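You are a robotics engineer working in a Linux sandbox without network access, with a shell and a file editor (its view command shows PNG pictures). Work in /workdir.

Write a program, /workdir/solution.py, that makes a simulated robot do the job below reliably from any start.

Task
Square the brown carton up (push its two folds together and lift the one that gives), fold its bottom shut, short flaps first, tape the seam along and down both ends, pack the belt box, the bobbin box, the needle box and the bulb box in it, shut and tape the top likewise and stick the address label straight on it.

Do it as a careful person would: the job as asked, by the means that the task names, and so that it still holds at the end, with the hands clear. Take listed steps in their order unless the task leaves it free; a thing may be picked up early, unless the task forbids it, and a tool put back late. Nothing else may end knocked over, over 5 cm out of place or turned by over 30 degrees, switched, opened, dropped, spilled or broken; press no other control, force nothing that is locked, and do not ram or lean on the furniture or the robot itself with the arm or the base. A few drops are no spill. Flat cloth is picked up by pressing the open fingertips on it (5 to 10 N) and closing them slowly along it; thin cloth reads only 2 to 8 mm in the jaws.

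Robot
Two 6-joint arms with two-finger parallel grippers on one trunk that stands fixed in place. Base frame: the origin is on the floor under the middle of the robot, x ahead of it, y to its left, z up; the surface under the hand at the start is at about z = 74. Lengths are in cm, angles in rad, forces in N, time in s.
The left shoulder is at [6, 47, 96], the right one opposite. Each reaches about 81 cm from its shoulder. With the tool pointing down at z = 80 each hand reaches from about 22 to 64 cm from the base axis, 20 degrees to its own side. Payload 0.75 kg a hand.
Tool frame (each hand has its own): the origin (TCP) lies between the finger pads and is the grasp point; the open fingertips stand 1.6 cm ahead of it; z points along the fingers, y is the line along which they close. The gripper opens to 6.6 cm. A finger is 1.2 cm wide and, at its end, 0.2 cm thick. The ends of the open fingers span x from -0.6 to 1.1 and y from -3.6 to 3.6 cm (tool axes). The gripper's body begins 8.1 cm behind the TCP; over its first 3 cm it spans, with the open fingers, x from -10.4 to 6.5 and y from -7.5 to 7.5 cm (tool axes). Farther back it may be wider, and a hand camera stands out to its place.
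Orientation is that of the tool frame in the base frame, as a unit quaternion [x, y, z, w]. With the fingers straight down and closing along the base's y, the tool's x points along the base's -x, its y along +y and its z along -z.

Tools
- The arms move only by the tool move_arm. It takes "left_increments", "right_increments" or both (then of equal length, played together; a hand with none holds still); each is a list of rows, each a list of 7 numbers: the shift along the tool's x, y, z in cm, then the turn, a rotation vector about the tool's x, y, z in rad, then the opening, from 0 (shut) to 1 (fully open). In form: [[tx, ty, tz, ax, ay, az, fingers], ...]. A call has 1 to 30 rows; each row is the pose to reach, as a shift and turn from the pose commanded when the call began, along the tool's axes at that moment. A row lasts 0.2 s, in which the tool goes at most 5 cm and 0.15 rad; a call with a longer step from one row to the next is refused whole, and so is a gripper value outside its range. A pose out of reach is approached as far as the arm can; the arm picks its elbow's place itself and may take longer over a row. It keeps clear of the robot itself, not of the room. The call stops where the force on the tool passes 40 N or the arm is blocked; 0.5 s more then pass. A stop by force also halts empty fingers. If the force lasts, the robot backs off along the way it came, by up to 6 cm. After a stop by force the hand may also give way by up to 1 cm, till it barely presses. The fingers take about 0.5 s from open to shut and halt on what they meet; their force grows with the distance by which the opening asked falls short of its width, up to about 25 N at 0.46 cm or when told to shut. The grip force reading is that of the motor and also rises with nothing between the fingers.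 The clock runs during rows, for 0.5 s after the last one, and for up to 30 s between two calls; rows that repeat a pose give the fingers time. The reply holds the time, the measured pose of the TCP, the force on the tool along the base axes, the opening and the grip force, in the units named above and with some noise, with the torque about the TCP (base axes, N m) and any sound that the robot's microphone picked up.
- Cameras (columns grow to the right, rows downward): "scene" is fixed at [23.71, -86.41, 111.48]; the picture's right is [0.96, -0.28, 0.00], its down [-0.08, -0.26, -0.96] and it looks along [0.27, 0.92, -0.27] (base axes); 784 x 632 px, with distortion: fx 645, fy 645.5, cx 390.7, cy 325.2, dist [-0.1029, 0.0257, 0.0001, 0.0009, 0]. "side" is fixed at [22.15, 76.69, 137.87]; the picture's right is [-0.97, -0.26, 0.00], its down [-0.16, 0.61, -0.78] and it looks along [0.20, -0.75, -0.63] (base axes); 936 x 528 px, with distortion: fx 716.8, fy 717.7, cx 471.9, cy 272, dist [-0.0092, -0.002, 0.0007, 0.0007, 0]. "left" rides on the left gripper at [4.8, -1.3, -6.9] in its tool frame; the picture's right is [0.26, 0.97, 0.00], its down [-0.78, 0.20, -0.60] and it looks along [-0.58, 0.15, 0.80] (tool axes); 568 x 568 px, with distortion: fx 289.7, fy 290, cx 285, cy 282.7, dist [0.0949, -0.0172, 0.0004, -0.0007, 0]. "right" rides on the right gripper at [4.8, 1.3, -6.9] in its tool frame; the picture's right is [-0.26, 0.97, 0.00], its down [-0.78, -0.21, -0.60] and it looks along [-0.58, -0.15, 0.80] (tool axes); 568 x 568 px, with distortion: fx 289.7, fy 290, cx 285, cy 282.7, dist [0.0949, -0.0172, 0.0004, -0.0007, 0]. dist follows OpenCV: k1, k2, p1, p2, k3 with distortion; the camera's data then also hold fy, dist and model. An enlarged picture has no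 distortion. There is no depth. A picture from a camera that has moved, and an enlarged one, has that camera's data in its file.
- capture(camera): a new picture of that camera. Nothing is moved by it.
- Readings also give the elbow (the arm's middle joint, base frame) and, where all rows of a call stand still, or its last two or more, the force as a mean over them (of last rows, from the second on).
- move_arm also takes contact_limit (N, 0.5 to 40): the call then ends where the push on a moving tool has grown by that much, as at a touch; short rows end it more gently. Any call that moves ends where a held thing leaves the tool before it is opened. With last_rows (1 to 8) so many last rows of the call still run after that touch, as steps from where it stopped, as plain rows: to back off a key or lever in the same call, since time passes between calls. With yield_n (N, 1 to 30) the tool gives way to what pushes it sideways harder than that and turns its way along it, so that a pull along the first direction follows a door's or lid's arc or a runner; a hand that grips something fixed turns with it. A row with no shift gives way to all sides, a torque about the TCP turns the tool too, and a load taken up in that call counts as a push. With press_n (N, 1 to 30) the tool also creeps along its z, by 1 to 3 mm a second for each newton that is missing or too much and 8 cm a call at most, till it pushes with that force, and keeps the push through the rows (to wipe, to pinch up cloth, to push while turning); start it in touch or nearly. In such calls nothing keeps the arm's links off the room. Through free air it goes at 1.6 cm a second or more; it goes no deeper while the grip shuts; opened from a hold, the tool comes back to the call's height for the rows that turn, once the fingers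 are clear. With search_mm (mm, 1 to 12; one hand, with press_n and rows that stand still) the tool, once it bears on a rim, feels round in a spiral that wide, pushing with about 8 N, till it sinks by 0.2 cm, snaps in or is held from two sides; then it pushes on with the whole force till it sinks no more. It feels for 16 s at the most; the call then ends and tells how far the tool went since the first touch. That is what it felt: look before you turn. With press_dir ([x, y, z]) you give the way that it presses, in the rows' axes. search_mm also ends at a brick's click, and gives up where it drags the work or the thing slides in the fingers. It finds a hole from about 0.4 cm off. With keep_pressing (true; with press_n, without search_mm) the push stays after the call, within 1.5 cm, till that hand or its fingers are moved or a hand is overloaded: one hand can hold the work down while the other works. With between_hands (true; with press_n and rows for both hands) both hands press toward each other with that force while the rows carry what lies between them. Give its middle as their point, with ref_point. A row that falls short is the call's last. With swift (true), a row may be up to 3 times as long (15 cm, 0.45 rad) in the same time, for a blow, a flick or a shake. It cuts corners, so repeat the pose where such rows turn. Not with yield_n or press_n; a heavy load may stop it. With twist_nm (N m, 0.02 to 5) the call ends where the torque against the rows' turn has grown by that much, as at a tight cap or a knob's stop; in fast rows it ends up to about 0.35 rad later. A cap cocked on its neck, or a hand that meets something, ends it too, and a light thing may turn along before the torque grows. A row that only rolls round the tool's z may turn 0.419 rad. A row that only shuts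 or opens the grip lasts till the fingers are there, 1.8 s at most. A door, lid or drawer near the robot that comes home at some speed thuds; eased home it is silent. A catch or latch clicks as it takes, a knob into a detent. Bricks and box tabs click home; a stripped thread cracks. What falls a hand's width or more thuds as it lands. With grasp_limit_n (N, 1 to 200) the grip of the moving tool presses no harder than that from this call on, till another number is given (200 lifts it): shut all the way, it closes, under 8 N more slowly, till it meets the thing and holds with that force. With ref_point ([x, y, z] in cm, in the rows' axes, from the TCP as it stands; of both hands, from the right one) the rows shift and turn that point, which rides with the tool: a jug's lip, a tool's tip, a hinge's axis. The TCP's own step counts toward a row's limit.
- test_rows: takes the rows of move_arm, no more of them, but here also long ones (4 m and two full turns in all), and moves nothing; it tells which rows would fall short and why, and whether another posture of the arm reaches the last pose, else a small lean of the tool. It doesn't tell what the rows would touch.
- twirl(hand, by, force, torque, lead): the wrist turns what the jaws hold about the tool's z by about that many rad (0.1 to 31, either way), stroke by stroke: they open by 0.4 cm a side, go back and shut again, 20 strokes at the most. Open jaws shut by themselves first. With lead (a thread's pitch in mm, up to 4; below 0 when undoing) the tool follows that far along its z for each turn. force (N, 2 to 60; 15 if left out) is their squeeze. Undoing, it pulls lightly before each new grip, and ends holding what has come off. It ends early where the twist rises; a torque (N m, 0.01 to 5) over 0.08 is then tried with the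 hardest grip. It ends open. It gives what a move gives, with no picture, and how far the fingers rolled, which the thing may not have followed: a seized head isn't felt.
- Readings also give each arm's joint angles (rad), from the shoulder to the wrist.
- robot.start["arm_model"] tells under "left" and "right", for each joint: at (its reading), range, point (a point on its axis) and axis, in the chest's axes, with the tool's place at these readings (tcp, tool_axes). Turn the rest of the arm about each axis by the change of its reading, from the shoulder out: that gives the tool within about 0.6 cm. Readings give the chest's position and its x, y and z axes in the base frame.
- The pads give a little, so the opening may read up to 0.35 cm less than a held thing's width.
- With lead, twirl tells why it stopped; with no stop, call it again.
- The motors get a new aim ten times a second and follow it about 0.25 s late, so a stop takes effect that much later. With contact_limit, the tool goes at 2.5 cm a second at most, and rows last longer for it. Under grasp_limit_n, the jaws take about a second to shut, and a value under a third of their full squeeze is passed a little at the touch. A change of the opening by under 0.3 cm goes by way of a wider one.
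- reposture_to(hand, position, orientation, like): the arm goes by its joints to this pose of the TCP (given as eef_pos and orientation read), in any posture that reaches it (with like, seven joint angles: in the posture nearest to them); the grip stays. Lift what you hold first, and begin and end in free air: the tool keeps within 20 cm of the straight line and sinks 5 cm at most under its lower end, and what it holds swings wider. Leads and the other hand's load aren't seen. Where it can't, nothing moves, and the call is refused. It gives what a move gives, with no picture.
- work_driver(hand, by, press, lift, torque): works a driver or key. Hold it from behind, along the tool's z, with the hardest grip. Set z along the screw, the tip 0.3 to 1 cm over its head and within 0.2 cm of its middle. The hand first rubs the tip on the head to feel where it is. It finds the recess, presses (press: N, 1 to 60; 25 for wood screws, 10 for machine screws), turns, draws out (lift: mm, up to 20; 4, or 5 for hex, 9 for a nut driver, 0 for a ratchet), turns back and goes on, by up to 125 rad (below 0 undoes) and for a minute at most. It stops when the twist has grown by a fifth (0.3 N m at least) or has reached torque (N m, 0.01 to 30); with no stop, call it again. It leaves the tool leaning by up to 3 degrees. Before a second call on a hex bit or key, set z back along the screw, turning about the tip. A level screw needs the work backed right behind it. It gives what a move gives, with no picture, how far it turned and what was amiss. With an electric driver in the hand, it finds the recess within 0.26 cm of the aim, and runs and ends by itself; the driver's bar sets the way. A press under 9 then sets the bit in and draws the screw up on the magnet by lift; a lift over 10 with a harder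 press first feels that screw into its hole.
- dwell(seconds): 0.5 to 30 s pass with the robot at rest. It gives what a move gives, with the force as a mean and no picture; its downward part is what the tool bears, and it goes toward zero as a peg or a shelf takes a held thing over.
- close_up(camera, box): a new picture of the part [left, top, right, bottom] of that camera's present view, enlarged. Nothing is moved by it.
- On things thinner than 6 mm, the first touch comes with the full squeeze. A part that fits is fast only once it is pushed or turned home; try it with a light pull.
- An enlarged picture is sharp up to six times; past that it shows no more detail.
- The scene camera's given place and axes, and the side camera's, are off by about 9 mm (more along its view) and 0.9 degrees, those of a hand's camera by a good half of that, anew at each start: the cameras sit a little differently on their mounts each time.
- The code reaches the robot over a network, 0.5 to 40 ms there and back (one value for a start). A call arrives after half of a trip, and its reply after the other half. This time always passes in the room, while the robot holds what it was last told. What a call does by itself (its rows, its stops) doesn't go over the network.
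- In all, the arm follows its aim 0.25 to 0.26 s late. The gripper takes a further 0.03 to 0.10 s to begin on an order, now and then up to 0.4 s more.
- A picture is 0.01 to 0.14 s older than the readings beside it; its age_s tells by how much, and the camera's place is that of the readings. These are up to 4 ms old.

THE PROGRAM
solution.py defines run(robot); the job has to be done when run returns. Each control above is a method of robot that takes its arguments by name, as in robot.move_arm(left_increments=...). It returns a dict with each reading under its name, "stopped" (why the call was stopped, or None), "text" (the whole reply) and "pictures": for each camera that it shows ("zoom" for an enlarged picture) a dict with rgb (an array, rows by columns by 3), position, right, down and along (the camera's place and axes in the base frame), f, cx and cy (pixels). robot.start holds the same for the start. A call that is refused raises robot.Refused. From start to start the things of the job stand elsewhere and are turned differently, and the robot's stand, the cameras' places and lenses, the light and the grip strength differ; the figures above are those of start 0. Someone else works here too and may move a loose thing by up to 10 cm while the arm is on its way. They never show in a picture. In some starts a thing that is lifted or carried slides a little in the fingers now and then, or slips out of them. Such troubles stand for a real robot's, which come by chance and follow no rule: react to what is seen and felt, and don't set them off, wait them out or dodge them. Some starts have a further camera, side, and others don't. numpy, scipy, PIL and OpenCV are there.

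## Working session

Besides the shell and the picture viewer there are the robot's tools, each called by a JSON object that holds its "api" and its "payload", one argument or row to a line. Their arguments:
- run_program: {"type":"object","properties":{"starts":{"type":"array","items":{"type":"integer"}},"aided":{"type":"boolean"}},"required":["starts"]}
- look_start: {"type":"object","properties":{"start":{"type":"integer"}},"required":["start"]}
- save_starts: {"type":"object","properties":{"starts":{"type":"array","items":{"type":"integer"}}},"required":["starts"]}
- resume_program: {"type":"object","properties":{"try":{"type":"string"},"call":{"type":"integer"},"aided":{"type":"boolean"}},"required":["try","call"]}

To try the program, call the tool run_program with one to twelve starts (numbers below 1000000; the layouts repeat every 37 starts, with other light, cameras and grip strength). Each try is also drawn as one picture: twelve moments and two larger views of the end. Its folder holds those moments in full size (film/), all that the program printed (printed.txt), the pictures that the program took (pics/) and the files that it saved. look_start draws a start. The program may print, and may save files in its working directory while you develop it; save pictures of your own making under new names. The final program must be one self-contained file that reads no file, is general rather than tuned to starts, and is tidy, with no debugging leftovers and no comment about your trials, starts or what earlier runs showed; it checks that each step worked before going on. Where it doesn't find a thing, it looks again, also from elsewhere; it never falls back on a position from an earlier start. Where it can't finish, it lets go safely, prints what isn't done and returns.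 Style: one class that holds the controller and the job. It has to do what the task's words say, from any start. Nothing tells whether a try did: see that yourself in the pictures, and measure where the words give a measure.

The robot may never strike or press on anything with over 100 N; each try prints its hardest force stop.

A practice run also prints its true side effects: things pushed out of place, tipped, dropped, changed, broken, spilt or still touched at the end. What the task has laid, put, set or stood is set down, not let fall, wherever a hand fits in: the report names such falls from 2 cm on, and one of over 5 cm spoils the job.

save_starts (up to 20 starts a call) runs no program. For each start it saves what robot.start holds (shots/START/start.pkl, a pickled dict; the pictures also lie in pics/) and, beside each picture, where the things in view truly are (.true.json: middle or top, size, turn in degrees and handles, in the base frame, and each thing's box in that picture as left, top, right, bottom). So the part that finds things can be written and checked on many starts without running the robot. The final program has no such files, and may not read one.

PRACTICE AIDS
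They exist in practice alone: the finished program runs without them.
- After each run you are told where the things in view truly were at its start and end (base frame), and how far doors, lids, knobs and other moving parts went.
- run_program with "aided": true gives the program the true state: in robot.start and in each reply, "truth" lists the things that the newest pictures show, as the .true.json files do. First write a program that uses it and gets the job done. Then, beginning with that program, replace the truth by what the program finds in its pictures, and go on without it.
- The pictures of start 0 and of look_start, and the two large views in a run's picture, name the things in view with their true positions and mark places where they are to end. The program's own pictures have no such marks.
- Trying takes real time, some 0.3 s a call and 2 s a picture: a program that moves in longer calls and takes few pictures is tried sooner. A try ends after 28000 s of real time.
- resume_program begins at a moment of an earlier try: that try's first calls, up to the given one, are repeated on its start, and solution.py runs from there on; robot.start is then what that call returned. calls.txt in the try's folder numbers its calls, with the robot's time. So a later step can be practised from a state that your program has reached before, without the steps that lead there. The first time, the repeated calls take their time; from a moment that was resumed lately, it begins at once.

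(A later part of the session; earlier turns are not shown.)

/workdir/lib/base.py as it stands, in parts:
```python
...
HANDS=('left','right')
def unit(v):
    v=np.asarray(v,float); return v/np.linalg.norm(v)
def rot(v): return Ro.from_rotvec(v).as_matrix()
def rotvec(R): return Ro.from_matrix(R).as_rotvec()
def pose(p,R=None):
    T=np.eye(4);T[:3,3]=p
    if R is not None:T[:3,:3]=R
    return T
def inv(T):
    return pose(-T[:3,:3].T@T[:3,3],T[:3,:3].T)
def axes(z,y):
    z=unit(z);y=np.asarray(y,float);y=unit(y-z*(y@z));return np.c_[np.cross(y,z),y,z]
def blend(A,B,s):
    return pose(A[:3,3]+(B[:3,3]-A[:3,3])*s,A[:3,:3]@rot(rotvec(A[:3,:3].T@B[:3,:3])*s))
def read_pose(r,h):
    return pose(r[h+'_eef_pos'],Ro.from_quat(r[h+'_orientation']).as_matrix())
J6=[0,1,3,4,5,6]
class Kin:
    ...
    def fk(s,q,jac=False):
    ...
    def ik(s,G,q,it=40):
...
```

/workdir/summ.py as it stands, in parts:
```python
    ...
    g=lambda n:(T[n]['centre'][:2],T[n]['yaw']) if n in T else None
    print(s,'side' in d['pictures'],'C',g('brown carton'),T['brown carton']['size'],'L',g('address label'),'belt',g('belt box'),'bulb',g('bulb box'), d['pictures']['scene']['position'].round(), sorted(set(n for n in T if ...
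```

View /workdir/tmp/m.png

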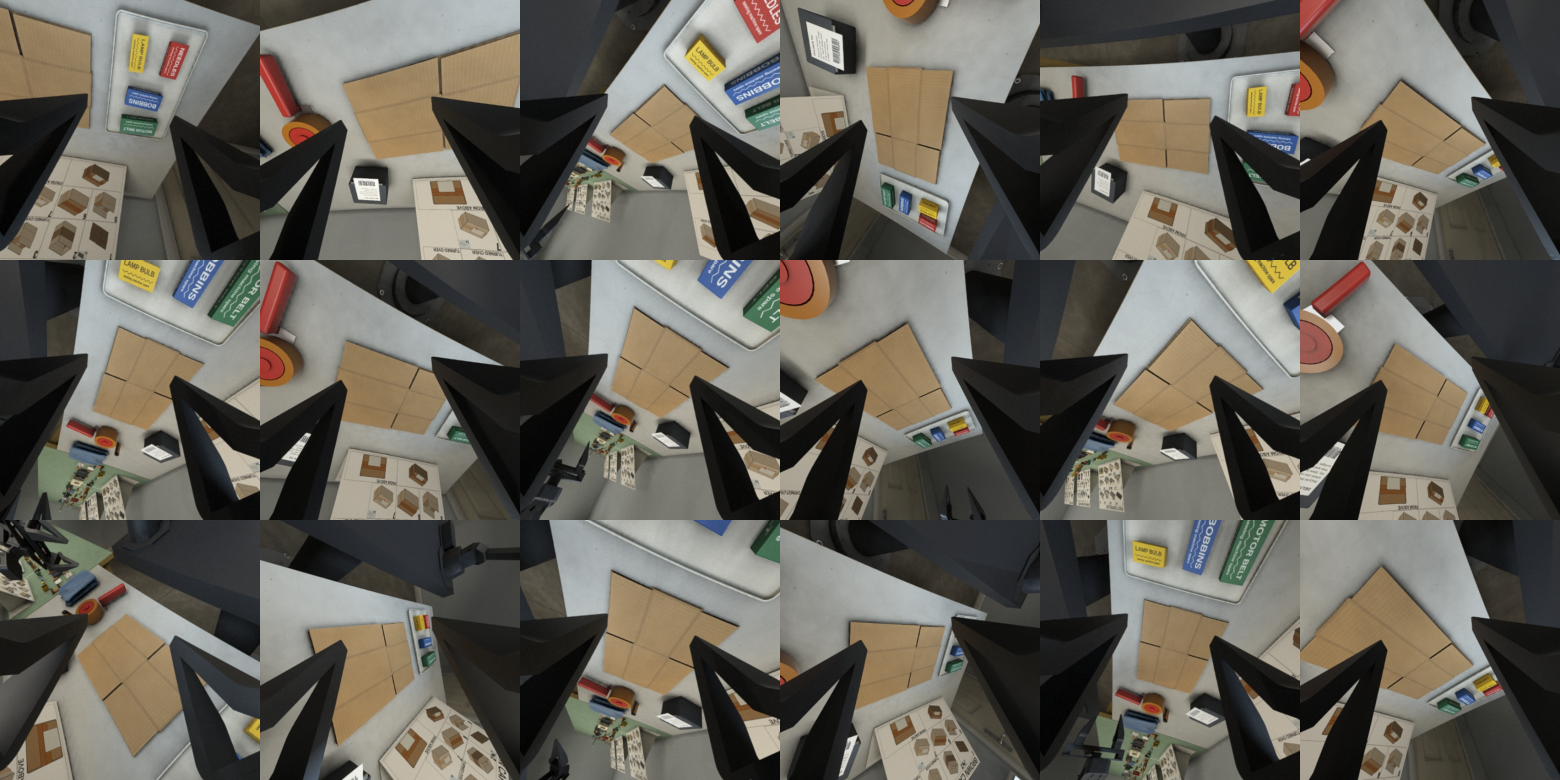

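```bash
cd /workdir; cat > an1.py <<'E'
import sys; sys.path.insert(0,'/workdir/lib')
from base import *
np.set_printoptions(precision=3,suppress=True,linewidth=200)
st,log=pickle.load(open('runs/005_start0/log.pkl','rb'))
for h in ['right']:
    K=Kin(st['arm_model'][h],np.array(st['chest position']))
    qp=np.array(st[h+'_joint angles'])[J6]
    for G,r,p in log[:18]:
        q=np.array(r[h+'_joint angles'])[J6]
        qc,e=K.ik(G[h],q)
        T,J,_=K.fk(q,True);M=read_pose(r,h)
        J=J.copy();J[:3]/=100
        tau=J.T@np.r_[r[h+'_contact_force'],r[h+'_torque']]
        print(((q-qc)*1000).round(),(qc-qp).round(1),tau.round(2),(M[:3,3]-G[h][:3,3]).round(2),np.abs(M[:3,3]-T[:3,3]).max().round(2))
        qp=qc
E
python3 an1.py
```

```text
[-2.  5.  1.  3. -5. 13.] [ 0.1 -0.5  0.6 -0.5 -0.3 -1.6] [ 1.06  0.13 -2.76 -0.01 -1.84  0.15] [ 0.03  0.1  -0.24] 0.01
[ 2.  1. -0.  5. -4. -8.] [-0.4 -0.1  0.3  0.7 -0.2  0.3] [-0.17 -0.11 -2.31 -0.07 -1.43 -0.12] [-0.01  0.15 -0.02] 0.02
[ -7. -14.  18.   0. -10. -11.] [ 0.1  0.4 -0.7  0.   0.5  0.5] [ 0.2   0.36  2.67 -0.31  1.67 -0.09] [-0.02 -0.36  0.05] 0.03
[-0.  9. -2. 10.  3. -4.] [-0.3 -0.2  0.5  0.  -0.5 -1.1] [-0.04  0.16 -2.83  0.27 -1.84  0.07] [-0.02  0.21 -0.17] 0.07
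[ -6.  -4.  11.   9.  -7. -14.] [-0.1  0.6 -1.   0.2  1.   0.5] [ 1.21  0.47  2.87 -0.19  2.12 -0.04] [-0.01 -0.12 -0.07] 0.02
[ 3. 17. -0.  7.  1. -3.] [-0.2 -0.1  0.7  0.4 -0.4  0.1] [-1.24  0.97 -2.03  0.41 -1.83  0.1 ] [ 0.    0.17 -0.47] 0.03
[-11.  15.  -6.  15.   8.  -8.] [ 0.1 -0.5  0.4 -0.2 -0.3 -0.1] [-1.2   0.25 -2.23  0.45 -1.45  0.12] [ 0.27 -0.01 -0.08] 0.02
[ -5. -13.  13.  11.  -5.  -4.] [ 0.4  0.1 -0.1 -0.4 -0.3 -0.1] [-0.08  0.81  2.75 -0.19  1.49  0.08] [-0.19 -0.14  0.11] 0.01
[  2. -14.  23.   2. -14. -12.] [-0.   0.3 -0.7  0.   0.6  0.3] [ 0.96  0.67  3.21 -0.14  2.07 -0.11] [-0.34  0.01  0.01] 0.07
[ 2. 13. -6.  5.  6. -9.] [-0.1 -0.3  0.6  0.2 -0.5  0.4] [-0.33  0.07 -3.01  0.46 -1.94 -0.08] [-0.02  0.2  -0.29] 0.03
[ -9. -10.   6.  12.   2.   1.] [ 0.1  0.2 -0.2 -0.4 -0.1 -1. ] [ 0.12 -0.17  1.88  0.13  1.49  0.13] [-0.06 -0.17  0.27] 0.06
[  1.   1.   2.   8.  -6. -12.] [-0.1 -0.4  0.4  0.2  0.1  0.5] [-0.25 -0.28 -2.98  0.17 -1.89 -0.11] [-0.01  0.2  -0.05] 0.01
[  0. -10.   8.   4.   3. -11.] [-0.3  0.6 -0.3  0.6  0.3  0. ] [ 1.59 -0.51  2.01 -0.64  1.53 -0.11] [-0.24 -0.01  0.28] 0.03
[-8. 11. 11. 11. -1. -5.] [ 0.2 -0.1 -0.1 -0.3 -0.2 -0. ] [-0.24  1.72  1.07 -0.36 -0.22  0.07] [-0.1  -0.19 -0.62] 0.02
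[  3.   9.   1.  12.   4. -13.] [-0.5 -0.4  0.7  0.6  0.   0.1] [-0.71  0.84 -1.05  0.28 -1.47 -0.11] [ 0.02  0.19 -0.04] 0.02
[-12.  -7.  10.   6.  -1.  -8.] [ 0.5  0.2 -0.8 -0.5  0.2  0.3] [ 0.63 -0.03  2.34 -0.39  1.68 -0.11] [ 0.   -0.32  0.07] 0.05
[ 3. 10.  3. 14. -1. -8.] [-0.3 -0.2  0.5 -0.1 -0.5 -1.2] [-0.2   0.28 -2.18  0.51 -1.52  0.05] [-0.11  0.28 -0.28] 0.04
[ -4.  17.   2.   5.   3. -21.] [-0.3  0.1 -0.2  0.4  0.6  1.2] [-1.11  0.85 -1.96  0.45 -1.85 -0.05] [ 0.16 -0.07 -0.4 ] 0.03
```

```bash
cd /workdir; cat > lib/vis.py <<'E'
import numpy as np, cv2
from base import *
def cam_pose(c): 
    return pose(c['position'],Ro.from_matrix(np.array([c['right'],c['down'],c['along']]).T).as_matrix())
def proj(c,P,T=None):
    if T is None:T=cam_pose(c)
    X=(np.atleast_2d(P)-T[:3,3])@T[:3,:3]
    x=X[:,0]/X[:,2];y=X[:,1]/X[:,2];k=c.get('dist',np.zeros(5));r2=x*x+y*y
    s=1+k[0]*r2+k[1]*r2*r2
    xd=x*s+2*k[2]*x*y+k[3]*(r2+2*x*x);yd=y*s+k[2]*(r2+2*y*y)+2*k[3]*x*y
    return np.c_[c['f']*xd+c['cx'],c.get('fy',c['f'])*yd+c['cy']]
def norm_pts(c,uv):
    Km=np.array([[c['f'],0,c['cx']],[0,c.get('fy',c['f']),c['cy']],[0,0,1.]])
    return cv2.undistortPointsIter(np.asarray(uv,float).reshape(-1,1,2),Km,np.asarray(c.get('dist',np.zeros(5)),float),None,None,(3,30,1e-9)).reshape(-1,2)
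def rays(c,uv,T=None):
    if T is None:T=cam_pose(c)
    n=norm_pts(c,uv);d=np.c_[n,np.ones(len(n))]@T[:3,:3].T
    return d/np.linalg.norm(d,axis=1)[:,None]
def on_plane(c,uv,z,T=None):
    if T is None:T=cam_pose(c)
    d=rays(c,uv,T);return T[:3,3]+d*((z-T[2,3])/d[:,2])[:,None]
def top_view(c,z,x0,x1,y0,y1,s,T=None):
    X,Y=np.meshgrid(np.arange(x1,x0,-1/s),np.arange(y1,y0,-1/s),indexing='ij')
    P=np.c_[X.ravel(),Y.ravel(),np.full(X.size,z)]
    u=proj(c,P,T).astype(np.float32).reshape(*X.shape,2)
    return cv2.remap(c['rgb'],u[...,0],u[...,1],cv2.INTER_LINEAR)
E
cat > an2.py <<'E'
import sys; sys.path.insert(0,'/workdir/lib')
from vis import *
from scipy.optimize import least_squares
from scipy.ndimage import map_coordinates
np.set_printoptions(precision=2,suppress=True,linewidth=200)
st,log=pickle.load(open(sys.argv[1],'rb'))
# flat carton frame: u along length (toward +y), v toward +x
C=np.array([47.0,-6.1]);yaw=np.radians(3.3)
def W(u,v,z): return np.array([C[0]+v*np.cos(yaw)-u*np.sin(yaw),C[1]+v*np.sin(yaw)+u*np.cos(yaw),z])
def ztop(u): return 75.28 if u<3.5 else 75.28-(u-3.5)*0.035
hv=12.6
segs=[]
for s in(-1,1):
    for a,b in((-18,3),(4.3,17.5)):
        segs.append((W(a,s*hv,ztop(a)),W(b,s*hv,ztop(b)),W(a,s*(hv+1),ztop(a))-W(a,s*hv,ztop(a))))
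for s in(-1,1):
    for a,b in((-12,-5.5),(5.5,12)):
        u=s*18.2
        segs.append((W(u,a,ztop(u)),W(u,b,ztop(u)),W(u+s,a,0)-W(u,a,0)))
P=np.concatenate([np.linspace(a,b,25) for a,b,n in segs]);N=np.concatenate([[n]*25 for a,b,n in segs]);D=np.concatenate([[unit(b-a)]*25 for a,b,n in segs])
out={}
for h in HANDS:
  out[h]=[]
  for k,(G,r,p) in enumerate(log):
    c=p[h];T0=cam_pose(c);im=c['rgb'].astype(float)
    br=cv2.GaussianBlur(im[...,0]-im[...,2],(0,0),0.7);val=im.max(2)
    v=np.zeros(6)
    Tof=lambda v: pose(T0[:3,3]+v[3:],rot(v[:3])@T0[:3,:3])
    for rad in (30,15,6,3,3):
        T=Tof(v);u=proj(c,P,T);t=proj(c,P+D*.1,T)-u;t/=np.linalg.norm(t,axis=1)[:,None];n=np.c_[-t[:,1],t[:,0]]
        n*=np.sign(((proj(c,P+N*.1,T)-u)*n).sum(1))[:,None]
        s=np.arange(-rad-2,rad+2.01,0.25);S=u[:,None]+n[:,None]*s[None,:,None]
        pr=map_coordinates(br,[S[...,1],S[...,0]],order=1,mode='nearest');pv=map_coordinates(val,[S[...,1],S[...,0]],order=1,mode='constant')
        g=pr[:,:-8]-pr[:,8:];i=g.argmax(1);e=u+n*s[i+4][:,None]
        so=e+n*8;ok=(g.max(1)>12)&(map_coordinates(val,[so[:,1],so[:,0]],order=1)>70)
        f=lambda v:np.r_[((proj(c,P[ok],Tof(v))-e[ok])*n[ok]).sum(1),v[:3]*5,v[3:]*.3]
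        R=least_squares(f,v,loss='cauchy',f_scale=max(rad/5,.7));v=R.x
    M=read_pose(r,h);Tt=Tof(v)@inv(T0)@M;E=inv(M)@Tt
    out[h].append((np.array(r[h+'_joint angles'])[J6],M,Tt,np.median(np.abs(R.fun)),ok.sum()))
    if k<14:print(h,k,ok.sum(),np.median(np.abs(R.fun)).round(2),'base',np.degrees(v[:3]),Tt[:3,3]-M[:3,3],'tool',np.degrees(rotvec(E[:3,:3])),E[:3,3])
pickle.dump(out,open('tmp/cal.pkl','wb'))
E
python3 an2.py runs/005_start0/log.pkl
```

```text
left 0 153 0.02 base [-0.86  1.94  0.11] [0.26 0.33 0.62] tool [ 1.99  0.07 -0.76] [-0.03  0.25 -0.71]
left 1 162 0.25 base [-0.08  2.84 -0.52] [ 0.58 -0.08  1.96] tool [ 0.93  2.7  -0.45] [-0.16 -0.74 -1.9 ]
left 2 184 0.26 base [0.02 1.99 0.05] [0.1  0.3  1.31] tool [ 1.94  0.33 -0.27] [ 0.15  0.03 -1.34]
left 3 185 0.24 base [-0.53  1.56  0.05] [0.11 0.46 1.33] tool [ 1.56 -0.22 -0.51] [-0.02 -0.15 -1.4 ]
left 4 173 0.23 base [-0.08  2.37  0.52] [0.29 0.57 0.77] tool [ 1.96  0.98 -1.04] [ 0.18  0.49 -0.85]
left 5 157 0.25 base [-1.91  1.3  -0.49] [0.86 0.58 1.37] tool [ 0.88  2.19 -0.11] [ 0.43 -0.95 -1.37]
left 6 172 0.25 base [-0.29  1.69  0.34] [0.12 0.49 1.21] tool [ 1.59 -0.15 -0.71] [ 0.18 -0.02 -1.3 ]
left 7 185 0.26 base [-0.27  1.62 -0.1 ] [0.04 0.28 1.24] tool [ 1.63 -0.24  0.04] [ 0.21 -0.12 -1.25]
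left 8 160 0.25 base [-1.1   1.38 -0.22] [0.38 0.16 1.72] tool [ 1.07  1.32 -0.56] [ 0.33 -1.24 -1.22]
left 9 158 0.23 base [-1.27  1.35  0.2 ] [0.02 0.37 0.97] tool [ 1.8  -0.18 -0.46] [ 0.09 -0.36 -0.97]
left 10 160 0.24 base [-2.06  0.76 -0.44] [0.87 0.61 1.3 ] tool [1.31 1.8  0.3 ] [ 0.32 -1.08 -1.25]
left 11 166 0.27 base [-0.92  1.24 -0.09] [0.11 0.33 1.67] tool [ 1.5   0.21 -0.34] [-0.12 -0.81 -1.49]
left 12 164 0.27 base [-0.66  1.68 -0.24] [ 0.28 -0.09  1.86] tool [ 0.77  1.48 -0.72] [ 0.37 -1.34 -1.27]
left 13 186 0.26 base [-0.24  1.25 -0.33] [0.08 0.39 1.47] tool [ 1.26 -0.37  0.13] [ 0.09 -0.21 -1.51]
right 0 199 0.25 base [-3.63  2.05  0.36] [ 0.54 -1.88 -0.76] tool [-2.62  2.35 -2.25] [1.73 0.41 1.11]
right 1 163 0.23 base [-1.11  2.69  2.71] [-0.08 -0.77 -0.73] tool [-2.19  2.53 -2.15] [ 0.83 -0.38  0.55]
right 2 126 0.24 base [-0.78  1.98  3.14] [-0.3  -1.34 -0.62] tool [-0.35  2.56 -2.77] [ 1.   -0.99  0.53]
right 3 188 0.25 base [-0.31  3.09  3.08] [-0.27 -0.58 -0.3 ] tool [-3.52  1.14 -2.35] [0.68 0.12 0.17]
right 4 166 0.25 base [0.91 3.01 3.88] [ 0.11 -0.71  0.73] tool [-2.4   3.11 -3.08] [ 0.62 -0.07 -0.81]
right 5 181 0.26 base [3.24 0.48 3.3 ] [ 0.12 -0.27  1.07] tool [-2.19  2.89 -2.91] [ 0.28  0.73 -0.78]
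right 6 165 0.26 base [2.06 1.33 3.59] [-0.21 -0.05  0.21] tool [-2.66  2.19 -2.65] [ 0.19  0.18 -0.14]
right 7 171 0.24 base [-0.81  2.55  2.96] [-0.18 -0.92 -0.43] tool [-2.54  2.09 -2.27] [ 0.98 -0.24  0.22]
right 8 184 0.22 base [-0.29  3.03  3.34] [-0.13 -1.12  0.16] tool [-2.06  2.88 -2.81] [ 1.02 -0.45 -0.2 ]
right 9 161 0.25 base [0.34 1.95 3.55] [-0.17 -0.53 -0.02] tool [-0.72  3.19 -2.41] [ 0.33 -0.42 -0.17]
right 10 182 0.26 base [-1.36  3.01  2.65] [-0.18 -1.13 -0.44] tool [-3.3   1.35 -2.3 ] [1.19 0.14 0.27]
right 11 176 0.24 base [-0.46  2.38  3.29] [-0.25 -0.66 -0.44] tool [-2.23  2.45 -2.4 ] [ 0.75 -0.27  0.24]
right 12 170 0.25 base [2.84 0.89 3.44] [ 0.1  -0.25  0.97] tool [-2.26  2.87 -2.72] [ 0.21  0.62 -0.77]
right 13 148 0.27 base [1.09 2.15 3.49] [-0.27 -0.54  0.28] tool [-2.28  2.53 -2.53] [ 0.55 -0.05 -0.36]
```

```bash
cd /workdir; cat > an3.py <<'E'
import sys; sys.path.insert(0,'/workdir/lib')
from vis import *
from scipy.optimize import least_squares
np.set_printoptions(precision=2,suppress=True,linewidth=200)
st,log=pickle.load(open('runs/005_start0/log.pkl','rb'))
out=pickle.load(open('tmp/cal.pkl','rb'))
for h in HANDS:
    K=Kin(st['arm_model'][h],np.array(st['chest position']))
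    D=[d for d in out[h] if d[4]>140 and d[3]>0.1]
    def gt(q):
        T,J,P=K.fk(q,True);A=J[3:].T
        ms=[(0.8,(P[1]+P[2])/2,1),(0.7,(P[2]+P[4])/2,2),(0.8,T[:3,3]-T[:3,2]*11,5)]
        return np.array([sum(m*9.8*np.cross(c-P[i],[0,0,-1])@A[i]/100 for m,c,l in ms if l>=i) for i in range(6)])
    Gt=[gt(d[0]) for d in D]
    for name,mask in (('tool',[0]*6+[1]*6+[0]*6+[0]*6),('joints+tool',[1]*12+[0]*12),('+grav',[1]*12+[0,1,1,1,1,0]+[0]*6),('+base',[1]*12+[0]*6+[1]*6),('all',[1]*12+[0,1,1,1,1,0]+[1]*6)):
        mask=np.array(mask)
        def f(v):
            v=v*mask;o=[]
            for (q,M,Tt,_,_),g in zip(D,Gt):
                T=K.fk(q+v[:6]+v[12:18]*g)@inv(K.fk(q))@M@pose(v[9:12],rot(v[6:9]))
                T=pose(v[21:24]+[46,-6,75],rot(v[18:21]))@pose([-46,6,-75])@T
                o+=list(T[:3,3]-Tt[:3,3])+list(rotvec(T[:3,:3]@Tt[:3,:3].T)*25)
            return np.r_[o,v[:6]*2,v[12:21]*2,v[21:]*.1]
        R=least_squares(f,np.zeros(24),loss='soft_l1',f_scale=.3);v=R.x*mask;e=R.fun[:len(D)*6].reshape(-1,6)
        print(h,name,len(D),'res',e[:,:3].std(0),np.degrees(e[:,3:].std(0)/25),'\n   dq',np.degrees(v[:6]),'tool',np.degrees(v[6:9]),v[9:12],'g',np.degrees(v[12:18]),'base',np.degrees(v[18:21]),v[21:])
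E
python3 an3.py
```

```text
left tool 21 res [0.35 0.21 0.34] [0.59 0.52 0.55] 
   dq [ 0.  0.  0.  0. -0.  0.] tool [ 1.44  0.66 -0.39] [ 0.2  -0.56 -1.28] g [0. 0. 0. 0. 0. 0.] base [0. 0. 0.] [0. 0. 0.]
left joints+tool 21 res [0.26 0.23 0.23] [0.33 0.29 0.37] 
   dq [-0.4   1.   -1.9   1.17  1.42 -0.22] tool [ 0.42  0.59 -0.61] [ 0.47 -0.37 -1.  ] g [0. 0. 0. 0. 0. 0.] base [0. 0. 0.] [0. 0. 0.]
left +grav 21 res [0.27 0.2  0.23] [0.32 0.35 0.3 ] 
   dq [-0.29  1.66 -1.33  0.83  1.76 -0.1 ] tool [ 0.27  0.24 -0.6 ] [ 0.47 -0.31 -1.07] g [ 0.   -0.07 -0.24 -1.15  1.2   0.  ] base [0. 0. 0.] [0. 0. 0.]
left +base 21 res [0.16 0.12 0.22] [0.28 0.16 0.12] 
   dq [-0.73 -0.84  0.47  1.49  0.85  0.35] tool [-0.36  0.54  1.16] [ 0.39 -0.2  -0.65] g [-0. -0.  0. -0. -0.  0.] base [0.34 1.02 0.24] [ 0.26 -0.26 -0.08]
left all 21 res [0.15 0.12 0.21] [0.27 0.2  0.12] 
   dq [-0.8  -1.23  1.31  1.57  0.87  0.32] tool [-0.36  0.45  1.2 ] [ 0.39 -0.21 -0.73] g [-0.    0.   -0.22 -0.31 -0.93  0.  ] base [0.68 1.19 0.2 ] [ 0.2  -0.17 -0.57]
right tool 22 res [0.28 0.51 0.6 ] [1.22 1.15 0.92] 
   dq [ 0. -0.  0.  0.  0.  0.] tool [-2.58  2.29 -2.52] [ 0.57  0.03 -0.07] g [0. 0. 0. 0. 0. 0.] base [0. 0. 0.] [0. 0. 0.]
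right joints+tool 22 res [0.15 0.45 0.38] [0.5  0.41 0.25] 
   dq [-1.61  1.36 -1.88  0.8   4.56 -0.2 ] tool [ 0.2  -0.05 -3.71] [-0.02  0.13  0.4 ] g [0. 0. 0. 0. 0. 0.] base [0. 0. 0.] [0. 0. 0.]
right +grav 22 res [0.16 0.46 0.32] [0.55 0.31 0.13] 
   dq [-1.31  2.8  -3.26  0.54  4.13 -0.32] tool [ 0.29 -0.34 -3.44] [0.04 0.1  0.06] g [ 0.   -0.22  0.49 -1.08 -2.53  0.  ] base [0. 0. 0.] [0. 0. 0.]
right +base 22 res [0.08 0.43 0.3 ] [0.39 0.17 0.13] 
   dq [-1.19 -0.41  0.52  0.85  3.79 -0.51] tool [-0.3  -0.13 -1.86] [0.09 0.31 0.04] g [-0. -0.  0.  0.  0.  0.] base [ 0.05 -0.64  1.35] [ 0.95  0.53 -0.18]
right all 22 res [0.08 0.39 0.29] [0.35 0.15 0.12] 
   dq [-1.26 -1.3   1.18  0.88  4.22 -0.46] tool [-0.17 -0.52 -2.08] [ 0.08  0.3  -0.28] g [-0.   -0.02 -0.26 -1.27 -1.72 -0.  ] base [-0.81  0.19  1.28] [ 0.68  0.25 -1.69]
```

```bash
cd /workdir; sed -i 's/out\[h\].append((np.array(r\[h+._joint angles.\])\[J6\],M,Tt,np.median(np.abs(R.fun)),ok.sum()))/gd=np.abs(R.fun[:ok.sum()])<1;out[h].append((np.array(r[h+"_joint angles"])[J6],M,Tt,np.median(np.abs(R.fun)),ok.sum(),P[ok][gd],e[ok][gd],n[ok][gd],{a:b for a,b in c.items() if a!="rgb"},r))/' an2.py; python3 an2.py runs/005_start0/log.pkl >/dev/null; cat > an3.py <<'E'
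import sys; sys.path.insert(0,'/workdir/lib')
from vis import *
from scipy.optimize import least_squares
np.set_printoptions(precision=2,suppress=True,linewidth=200)
st,log=pickle.load(open('runs/005_start0/log.pkl','rb'))
out=pickle.load(open('tmp/cal.pkl','rb'))
for h in HANDS:
    K=Kin(st['arm_model'][h],np.array(st['chest position']))
    D=[d for d in out[h] if d[4]>140 and d[3]>0.1]
    def gt(q):
        T,J,P=K.fk(q,True);A=J[3:].T
        ms=[(0.8,(P[1]+P[2])/2,1),(0.7,(P[2]+P[4])/2,2),(0.8,T[:3,3]-T[:3,2]*11-T[:3,0]*1.0,5)]
        return np.array([sum(m*9.8*np.cross(c-P[i],[0,0,-1])@A[i]/100 for m,c,l in ms if l>=i) for i in range(6)])
    Gt=[gt(d[0]) for d in D]
    def tau(d):
        T,J,_=K.fk(d[0],True);J=J.copy();J[:3]/=100
        return J.T@np.r_[d[9][h+'_contact_force'],d[9][h+'_torque']]
    Ta=[tau(d) for d in D]
    Z=[0]*6;O=[1]*6
    for name,mask in (('j+tool',O+O+Z+Z+Z+Z),('+base',O+O+Z+O+Z+Z),('+grav',O+O+[0,1,1,1,1,0]+Z+Z+Z),('+sign',O+O+Z+Z+[0,0,0,1,1,1]+Z),('+tau',O+O+Z+Z+Z+O),('all',O*6)):
        mask=np.array(list(mask)+[1,1],bool)
        def f(w):
            v=np.zeros(38);v[mask]=w;o=[]
            for d,g,ta in zip(D,Gt,Ta):
                q,M,Tt,_,_,P,e,n,c,r=d
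                T=K.fk(q+v[:6]+v[12:18]*g+v[24:30]*np.tanh(g/.03)+v[30:36]*ta)@inv(K.fk(q))@M@pose(v[9:12],rot(v[6:9]))
                T=pose(v[21:24]+[46,-6,75],rot(v[18:21]))@pose([-46,6,-75])@T
                P2=(P-[47,-6.1,75])*[1+v[36],1+v[37],1]+[47,-6.1,75]
                o.append(((proj(c,P2[::3],T@inv(M)@cam_pose(c))-e[::3])*n[::3]).sum(1))
            return np.r_[np.concatenate(o),v[:9]*20,v[12:21]*20,v[21:24]*.5,v[24:36]*20]
        R=least_squares(f,np.zeros(mask.sum()),loss='soft_l1',f_scale=1);v=np.zeros(38);v[mask]=R.x
        print(h,name,len(D),'res',R.fun[:-33].std().round(2),' dq',np.degrees(v[:6]),'tool',np.degrees(v[6:9]),v[9:12],'\n     g',np.degrees(v[12:18]),'base',np.degrees(v[18:21]),v[21:24],'sg',np.degrees(v[24:30]),'tau',np.degrees(v[30:36]),v[36:]*100)
E
python3 an3.py
```

```text
left j+tool 21 res 0.74  dq [-0.84 -0.66  0.18  1.59  0.91 -0.96] tool [-0.05  0.6  -0.47] [ 0.26 -0.1  -0.58] 
     g [0. 0. 0. 0. 0. 0.] base [0. 0. 0.] [0. 0. 0.] sg [0. 0. 0. 0. 0. 0.] tau [0. 0. 0. 0. 0. 0.] [0.3 0.9]
left +base 21 res 0.54  dq [-0.57 -0.49  0.3   1.49  0.81 -0.93] tool [-0.12  0.42 -0.33] [ 0.3  -0.09 -0.41] 
     g [0. 0. 0. 0. 0. 0.] base [0.54 0.68 0.14] [ 0.34 -0.15  0.2 ] sg [0. 0. 0. 0. 0. 0.] tau [0. 0. 0. 0. 0. 0.] [-0.3  -0.72]
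left +grav 21 res 0.7  dq [-0.82 -0.01  0.9   1.5   0.98 -0.55] tool [-0.21  0.5  -0.06] [ 0.28 -0.18 -0.74] 
     g [ 0.   -0.04 -0.29 -0.6  -0.35  0.  ] base [0. 0. 0.] [0. 0. 0.] sg [0. 0. 0. 0. 0. 0.] tau [0. 0. 0. 0. 0. 0.] [0.22 0.79]
left +sign 21 res 0.73  dq [-0.82 -0.64  0.19  1.53  0.9  -1.03] tool [-0.04  0.59 -0.59] [ 0.27 -0.1  -0.61] 
     g [0. 0. 0. 0. 0. 0.] base [0. 0. 0.] [0. 0. 0.] sg [ 0.    0.    0.   -0.06 -0.   -0.1 ] tau [0. 0. 0. 0. 0. 0.] [0.33 0.93]
left +tau 21 res 0.7  dq [-0.84 -0.55  0.03  1.58  1.   -0.46] tool [-0.02  0.63 -0.01] [ 0.25 -0.1  -0.64] 
     g [0. 0. 0. 0. 0. 0.] base [0. 0. 0.] [0. 0. 0.] sg [0. 0. 0. 0. 0. 0.] tau [ 0.03 -0.02  0.    0.03 -0.02 -0.2 ] [0.32 0.9 ]
left all 21 res 0.51  dq [-0.57 -0.22  0.31  1.5   0.92 -0.69] tool [-0.1   0.34 -0.2 ] [ 0.35 -0.13 -0.61] 
     g [-0.   -0.02 -0.11 -0.22 -0.61 -0.78] base [0.77 0.63 0.09] [ 0.38 -0.17 -0.18] sg [ 0.   -0.22  0.31 -0.04  0.02 -0.05] tau [ 0.03 -0.01  0.01  0.01 -0.02 -0.12] [-0.33 -0.86]
right j+tool 22 res 1.12  dq [-1.4  -0.12 -0.42  0.7   3.84 -5.05] tool [-0.01  0.08  1.29] [0.2  0.02 0.15] 
     g [0. 0. 0. 0. 0. 0.] base [0. 0. 0.] [0. 0. 0.] sg [0. 0. 0. 0. 0. 0.] tau [0. 0. 0. 0. 0. 0.] [1.98 1.65]
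right +base 22 res 0.94  dq [-0.75  0.22  0.02  0.72  3.7  -1.88] tool [-0.1  -0.12 -0.84] [ 0.3   0.34 -0.03] 
     g [0. 0. 0. 0. 0. 0.] base [ 0.43 -0.15  0.67] [ 0.9  -0.11  0.42] sg [0. 0. 0. 0. 0. 0.] tau [0. 0. 0. 0. 0. 0.] [1.26 1.99]
right +grav 22 res 1.02  dq [-1.44  0.72  0.26  0.7   4.05 -6.95] tool [ 0.24 -0.04  3.13] [ 0.28  0.14 -0.06] 
     g [ 0.   -0.06 -0.32 -0.45 -0.19  0.  ] base [0. 0. 0.] [0. 0. 0.] sg [0. 0. 0. 0. 0. 0.] tau [0. 0. 0. 0. 0. 0.] [2.06 1.82]
right +sign 22 res 1.11  dq [-1.4  -0.09 -0.38  0.65  3.79 -4.98] tool [0.01 0.09 1.21] [0.21 0.03 0.11] 
     g [0. 0. 0. 0. 0. 0.] base [0. 0. 0.] [0. 0. 0.] sg [ 0.    0.    0.   -0.08 -0.01 -0.02] tau [0. 0. 0. 0. 0. 0.] [2.03 1.67]
right +tau 22 res 1.12  dq [-1.4  -0.04 -0.53  0.68  3.91 -4.26] tool [-0.01  0.03  0.52] [0.22 0.02 0.17] 
     g [0. 0. 0. 0. 0. 0.] base [0. 0. 0.] [0. 0. 0.] sg [0. 0. 0. 0. 0. 0.] tau [ 0.02 -0.02 -0.    0.07 -0.   -0.2 ] [1.92 1.61]
right all 22 res 0.92  dq [-0.85 -0.12  0.48  0.82  3.76 -1.75] tool [-0.05 -0.06 -1.12] [0.21 0.31 0.12] 
     g [ 0.    0.03 -0.24  0.25  0.59 -2.81] base [ 0.52 -0.01  0.64] [ 0.93 -0.14  0.36] sg [-0.   -0.12  0.48 -0.   -0.05  0.16] tau [ 0.    0.   -0.    0.03  0.    0.25] [1.07 2.06]
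```

```bash
cd /workdir
cat > lib/ctl.py <<'E'
from base import *
from vis import *
import cv2
np.set_printoptions(precision=2,suppress=True,linewidth=200)
X,Y,Z=np.eye(3)
rad=np.radians
def tip(p,R): return pose(np.asarray(p,float)-1.6*R[:,2],R)
def shift(T,d): return pose(T[:3,3]+d,T[:3,:3])
class Ctl:
    def __init__(s,robot,state=None):
        s.robot=robot;s.last=robot.start;s.n=0;s.shots=[];s.truth={}
        if state:
            s.__dict__.update(pickle.load(open(state,'rb')));return
        st=robot.start
        s.K={h:Kin(st['arm_model'][h],np.array(st['chest position'])) for h in HANDS}
        s.dq={'left':rad([-0.84,-0.66,0.18,1.59,0.91,-0.5]),'right':rad([-1.4,-0.12,-0.42,0.7,3.84,-3.76])}
        s.cmd={h:read_pose(st,h) for h in HANDS}
        s.q={h:s.joints(h) for h in HANDS}
        s.goal={h:s.at(h) for h in HANDS};s.open={h:1.0 for h in HANDS};s.mem={}
    def save(s,name):
        pickle.dump({k:getattr(s,k) for k in('K','dq','cmd','q','goal','open','n','last','mem')},open(name+'.pkl','wb'));print('saved',name,'at call',s.n)
    def call(s,name,**kw):
        s.n+=1;r=getattr(s.robot,name)(**kw)
        if 'left_eef_pos' in r:s.last={k:v for k,v in r.items() if k!='pictures'}
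        for t in r.get('truth',[]):s.truth[t['name']]=t
        return r
    def joints(s,h): return np.array(s.last[h+'_joint angles'])[J6]+s.dq[h]
    def at(s,h): return s.K[h].fk(s.joints(h))
    def tip_at(s,h):
        T=s.at(h);return T[:3,3]+1.6*T[:3,2]
    def force(s,h): return np.array(s.last.get(h+'_mean force',s.last[h+'_contact_force']))
    def move(s,speed=15,turn=0.6,hold=0,lg=None,rg=None,left=None,right=None,**opt):
        paths={h:(list(p) if isinstance(p,list) else [p]) for h,p in(('left',left),('right',right)) if p is not None}
        grips={'left':lg,'right':rg}
        for h in HANDS:
            if grips[h] is not None:
                s.open[h]=grips[h]
        n=max([len(p) for p in paths.values()]+[1])
        for h in HANDS:
            if grips[h] is not None and h not in paths: paths[h]=[s.goal[h]]
        for h in paths: paths[h]=[s.goal[h]]+paths[h]+[paths[h][-1]]*(n-len(paths[h]))
        cost=[max(max(np.linalg.norm(p[i+1][:3,3]-p[i][:3,3])/(speed*.2),np.linalg.norm(rotvec(p[i][:3,:3].T@p[i+1][:3,:3]))/(turn*.2)) for p in paths.values())+1e-6 for i in range(n)]
        cum=np.r_[0,np.cumsum(cost)];m=int(np.ceil(cum[-1]))
        ts=np.interp(np.arange(1,m+1)/m*cum[-1],cum,np.arange(n+1)).tolist()+[n]*hold
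        steps=[]
        q=dict(s.q)
        for t in ts:
            i=min(int(t),n-1);st={}
            for h,p in paths.items():
                G=blend(p[i],p[i+1],t-i);q[h],e=s.K[h].ik(G,q[h])
                if e>0.3: print('IK miss',h,round(e,1),G[:3,3],q[h])
                st[h]=(G,q[h],s.K[h].fk(q[h]-s.dq[h]))
            steps.append(st)
        k=int(np.ceil(len(steps)/30));per=int(np.ceil(len(steps)/k))
        for a in range(0,len(steps),per):
            ch=steps[a:a+per];kw={}
            for h in paths:
                Ds=[inv(s.cmd[h])@st[h][2] for st in ch]
                kw[h+'_increments']=[[*map(float,D[:3,3]),*map(float,rotvec(D[:3,:3])),float(s.open[h])] for D in Ds]
            r=s.call('move_arm',**kw,**opt)
            for h in paths: s.goal[h],s.q[h],s.cmd[h]=ch[-1][h]
            extra=[l for l in r['text'].split('\n') if not l.startswith(('left_','right_','chest','t:')) and 'joints allow' not in l]
            if extra: print('   !',s.n,extra)
            if r['stopped']:
                for h in paths: s.resync(h)
                break
        return r
    def resync(s,h):
        s.cmd[h]=read_pose(s.last,h);s.q[h]=s.joints(h);s.goal[h]=s.at(h)
    def rep(s,tag='',hands=HANDS):
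        print(tag,'#%d'%s.n,*[f"{h[0]}: tip {s.tip_at(h).round(1)} err {(s.at(h)[:3,3]-s.goal[h][:3,3]).round(1)} F {s.force(h).round(0)} g {s.last[h+'_finger_gap']}" for h in hands])
    def snap(s,*cams,tag=''):
        s.truth={}
        for c in cams or('side','scene'):
            if isinstance(c,str): im=s.call('capture',camera=c)['pictures'][c]['rgb']
            else: im=s.call('close_up',camera=c[0],box=list(c[1]))['pictures']['zoom']['rgb']
            im=np.ascontiguousarray(im[...,::-1]);cv2.putText(im,f'{tag} #{s.n}',(8,30),0,1,(0,255,255),2);s.shots.append(im)
        s.show(tag)
    def show(s,tag=''):
        o=[]
        for n,t in sorted(s.truth.items()):
            if 'now' in t:o.append(''.join(w[0] for w in n.split()[2:])+':%d'%t['now'])
            elif n in('brown carton','red tape gun'):o.append(f"{n[-6:]}{t['centre']}y{t['yaw']}t{t['tilt']}")
        if o:print('   T',tag,' '.join(o))
    def sheet(s,cols=4,w=480):
        ims=[cv2.resize(i,(w,int(i.shape[0]*w/i.shape[1])),interpolation=cv2.INTER_AREA) for i in s.shots]
        if not ims:return
        H=max(i.shape[0] for i in ims);M=np.zeros((H*((len(ims)+cols-1)//cols),cols*w,3),np.uint8)
        for k,i in enumerate(ims):M[k//cols*H:k//cols*H+i.shape[0],k%cols*w:k%cols*w+w]=i
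        cv2.imwrite('/workdir/tmp/m.png',M)
E
cat > solution.py <<'E'
import sys; sys.path.insert(0,'/workdir/lib')
from ctl import *
SC=('scene',(200,200,600,520));SD=('side',(300,60,660,350))
def run(robot):
    c=Ctl(robot)
    try: job(c)
    finally: c.sheet()
def job(c):
    yaw=rad(3.3);u=rot([0,0,yaw])@Y;v=rot([0,0,yaw])@X
    B=np.array([47.1,-9.6,74.2]);A=B+22*u
    RL=axes(-Z*np.cos(.45)-u*np.sin(.45),u);RR=axes(-Z*np.cos(.6)+u*np.sin(.6),u)
    C=B-15*u
    c.move(left=tip(A+u*1.5+Z*6,RL),right=tip(C-u*2+Z*6,RR),lg=0,rg=0)
    c.rep('above')
    c.move(left=tip(A+u*1.5+Z*0.1,RL),right=tip(C-u*2+Z*0.1,RR),speed=6,hold=1);c.rep('down');c.snap(SC,SD)
    c.move(left=tip(A+u*0.2+Z*0.1,RL),right=tip(C+u*0.8+Z*0.2,RR),speed=3,hold=1);c.rep('push');c.snap(SC,SD)
    arc=lambda t,r=14:B+r*(-u*np.cos(t)+Z*np.sin(t))
    for a,b in((0,20),(20,55),(55,90)):
        c.move(right=[tip(arc(rad(t))+Z*.2,RR) for t in np.linspace(a,b,6)[1:]],speed=5);c.rep('arc');c.snap(SC,SD)
    c.save('sq90')
    c.move(right=[tip(arc(rad(t)),RR) for t in np.linspace(90,50,6)[1:]],speed=5);c.rep('arc');c.snap(SC,SD)
E
```

```text
(no output)
```

{"api": "run_program", "payload": {
  "starts": [0],
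  "aided": true
}}

```text
start 0: the program ran to its end; ended at 15 s after 19 calls; force stops 0; side effects: none; picture: runs/006_start0/film.png
truly, at the start (base frame, cm): brown carton middle [46.5, 1.4, 74.2], turned -87.0 degrees; belt box middle [52.2, 27.6, 75.9], turned -84.0 degrees; brown carton inside top [42.0, 1.1, 81.8], turned -87.0 degrees; bobbin box middle [43.8, 26.5, 75.8], turned -89.0 degrees; needle box middle [33.5, 30.6, 75.6], turned 2.0 degrees; bulb box middle [34.1, 22.1, 76.1], turned 7.0 degrees; address label middle [67.2, -27.2, 81.5], turned -101.0 degrees; brown carton back bottom flap middle [38.5, -14.1, 75.1], turned to 0.0 degrees (shut 90.0, open 0.0); brown carton right bottom flap middle [39.0, -17.6, 74.4], turned to -0.0 degrees (shut 90.0, open 0.0); brown carton back wall middle [47.3, -13.6, 75.1], turned to 178.0 degrees (shut 90.0, open 0.0); brown carton front bottom flap middle [37.6, 0.9, 74.2], turned to 0.0 degrees (shut 90.0, open 0.0); brown carton right wall middle [47.5, -17.1, 74.4], turned to 2.0 degrees (shut 90.0, open 0.0); brown carton left bottom flap middle [37.8, 4.4, 74.8], turned to 0.0 degrees (shut 90.0, open 0.0); order tray middle [42.3, 26.9, 74.6], turned -86.0 degrees; brown carton left wall middle [46.3, 4.9, 74.8], turned to 2.0 degrees (shut 90.0, open 0.0); brown carton back top flap middle [56.2, -13.1, 75.1], turned to 0.0 degrees (shut 90.0, open 0.0)
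truly, at the end (base frame, cm): brown carton middle [46.5, 1.4, 74.2], turned -87.0 degrees; belt box middle [52.2, 27.6, 75.9], turned -84.0 degrees; brown carton inside top [42.0, 1.1, 81.8], turned -87.0 degrees; bobbin box middle [43.8, 26.5, 75.8], turned -89.0 degrees; needle box middle [33.5, 30.6, 75.6], turned 2.0 degrees; bulb box middle [34.1, 22.1, 76.1], turned 7.0 degrees; address label middle [67.2, -27.2, 81.5], turned -101.0 degrees; brown carton left wall middle [46.3, 4.9, 74.8], turned to 2.0 degrees (shut 90.0, open 0.0); brown carton right wall middle [47.5, -17.1, 74.4], turned to 2.0 degrees (shut 90.0, open 0.0); brown carton back wall middle [47.3, -13.6, 75.1], turned to 178.0 degrees (shut 90.0, open 0.0); brown carton left top flap middle [54.7, 5.3, 74.8], turned to 0.0 degrees (shut 90.0, open 0.0); brown carton left bottom flap middle [37.8, 4.4, 74.8], turned to 0.0 degrees (shut 90.0, open 0.0); brown carton right top flap middle [56.0, -16.6, 74.4], turned to -0.0 degrees (shut 90.0, open 0.0); brown carton right bottom flap middle [39.0, -17.6, 74.4], turned to -0.0 degrees (shut 90.0, open 0.0); brown carton back top flap middle [56.2, -13.1, 75.1], turned to 0.0 degrees (shut 90.0, open 0.0); order tray middle [42.3, 26.9, 74.6], turned -86.0 degrees
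truly, parts that move: brown carton back bottom flap turns from 90 (shut) to 0 (open) degrees: 0 at the start, 0 to 0 on the way, 0 at the end; brown carton right bottom flap turns from 90 (shut) to 0 (open) degrees: -0 at the start, -0 to -0 on the way, -0 at the end; brown carton back wall turns from 90 (shut) to 0 (open) degrees: 178 at the start, 178 to 178 on the way, 178 at the end; brown carton front bottom flap turns from 90 (shut) to 0 (open) degrees: 0 at the start, 0 to 0 on the way, 0 at the end; brown carton right wall turns from 90 (shut) to 0 (open) degrees: 2 at the start, 2 to 2 on the way, 2 at the end; brown carton left bottom flap turns from 90 (shut) to 0 (open) degrees: 0 at the start, 0 to 0 on the way, 0 at the end; brown carton left wall turns from 90 (shut) to 0 (open) degrees: 2 at the start, 2 to 2 on the way, 2 at the end; brown carton back top flap turns from 90 (shut) to 0 (open) degrees: 0 at the start, 0 to 0 on the way, 0 at the end
above #1 l: tip [45.3 13.8 80.2] err [-0.4 -0.1  0.1] F [-10.   6.   2.] g 0.0 r: tip [ 47.7 -26.5  80.4] err [-0.4  0.   0.2] F [-8. -1.  3.] g 0.0
down #2 l: tip [45.6 13.7 74.5] err [-0.2 -0.2  0.2] F [-8.  3.  4.] g 0.0 r: tip [ 48.4 -25.4  76.6] err [0.3 1.1 2.3] F [-12.  -2.  29.] g 0.0
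   T  carton[46.5, 1.4, 74.2]y-87.0t0 bw:178 lbf:0 ltf:0 lw:2 rbf:0 rtf:0 rw:2 pe gun[42.7, -38.2, 77.2]y-13.0t9
push #5 l: tip [45.8 12.8 74.4] err [0.  0.2 0.1] F [-9.  7.  4.] g 0.0 r: tip [ 49.6 -24.5  76.5] err [ 1.6 -0.8  2.1] F [-9. -8. 25.] g 0.0
   T  carton[46.5, 1.4, 74.2]y-87.0t0 btf:0 bw:178 lbf:0 ltf:0 lw:2 rbf:0 rtf:0 rw:2 pe gun[43.5, -37.3, 77.2]y-14.0t9
arc #8 l: tip [45.9 12.7 74.5] err [0.1 0.2 0.2] F [-8.  6.  3.] g 0.0 r: tip [ 47.8 -22.7  78.5] err [-0.1  0.  -0.6] F [ 9.  2. -6.] g 0.0
   T  carton[46.5, 1.4, 74.2]y-87.0t0 bbf:0 btf:0 bw:178 lbf:0 ltf:0 lw:2 rbf:0 rtf:0 rw:2
arc #11 l: tip [46.  12.7 74.5] err [0.2 0.1 0.2] F [-6.  5.  4.] g 0.0 r: tip [ 47.1 -17.8  84.8] err [-0.4 -0.2 -1.1] F [-0. -1. -6.] g 0.0
   T  carton[46.5, 1.4, 74.2]y-87.0t0 btf:0 bw:178 lbf:0 ltf:0 lw:2 rbf:0 rtf:0 rw:2
arc #14 l: tip [45.9 12.7 74.4] err [0.1 0.2 0.1] F [-5.  5.  2.] g 0.0 r: tip [47.  -9.7 88.6] err [-0.1 -0.1  0.2] F [-10.  -7.   0.] g 0.0
   T  carton[46.5, 1.4, 74.2]y-87.0t0 btf:0 bw:178 fbf:0 ftf:0 lbf:0 ltf:0 lw:2 rw:2
saved sq90 at call 16
arc #17 l: tip [46.  12.7 74.5] err [0.2 0.1 0.2] F [-5.  4.  3.] g 0.0 r: tip [ 47.5 -18.2  84.5] err [-0.1  0.4 -0.4] F [ 8.  5. -2.] g 0.0
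   T  carton[46.5, 1.4, 74.2]y-87.0t0 btf:0 bw:178 lbf:0 ltf:0 lw:2 rbf:0 rtf:0 rw:2
```

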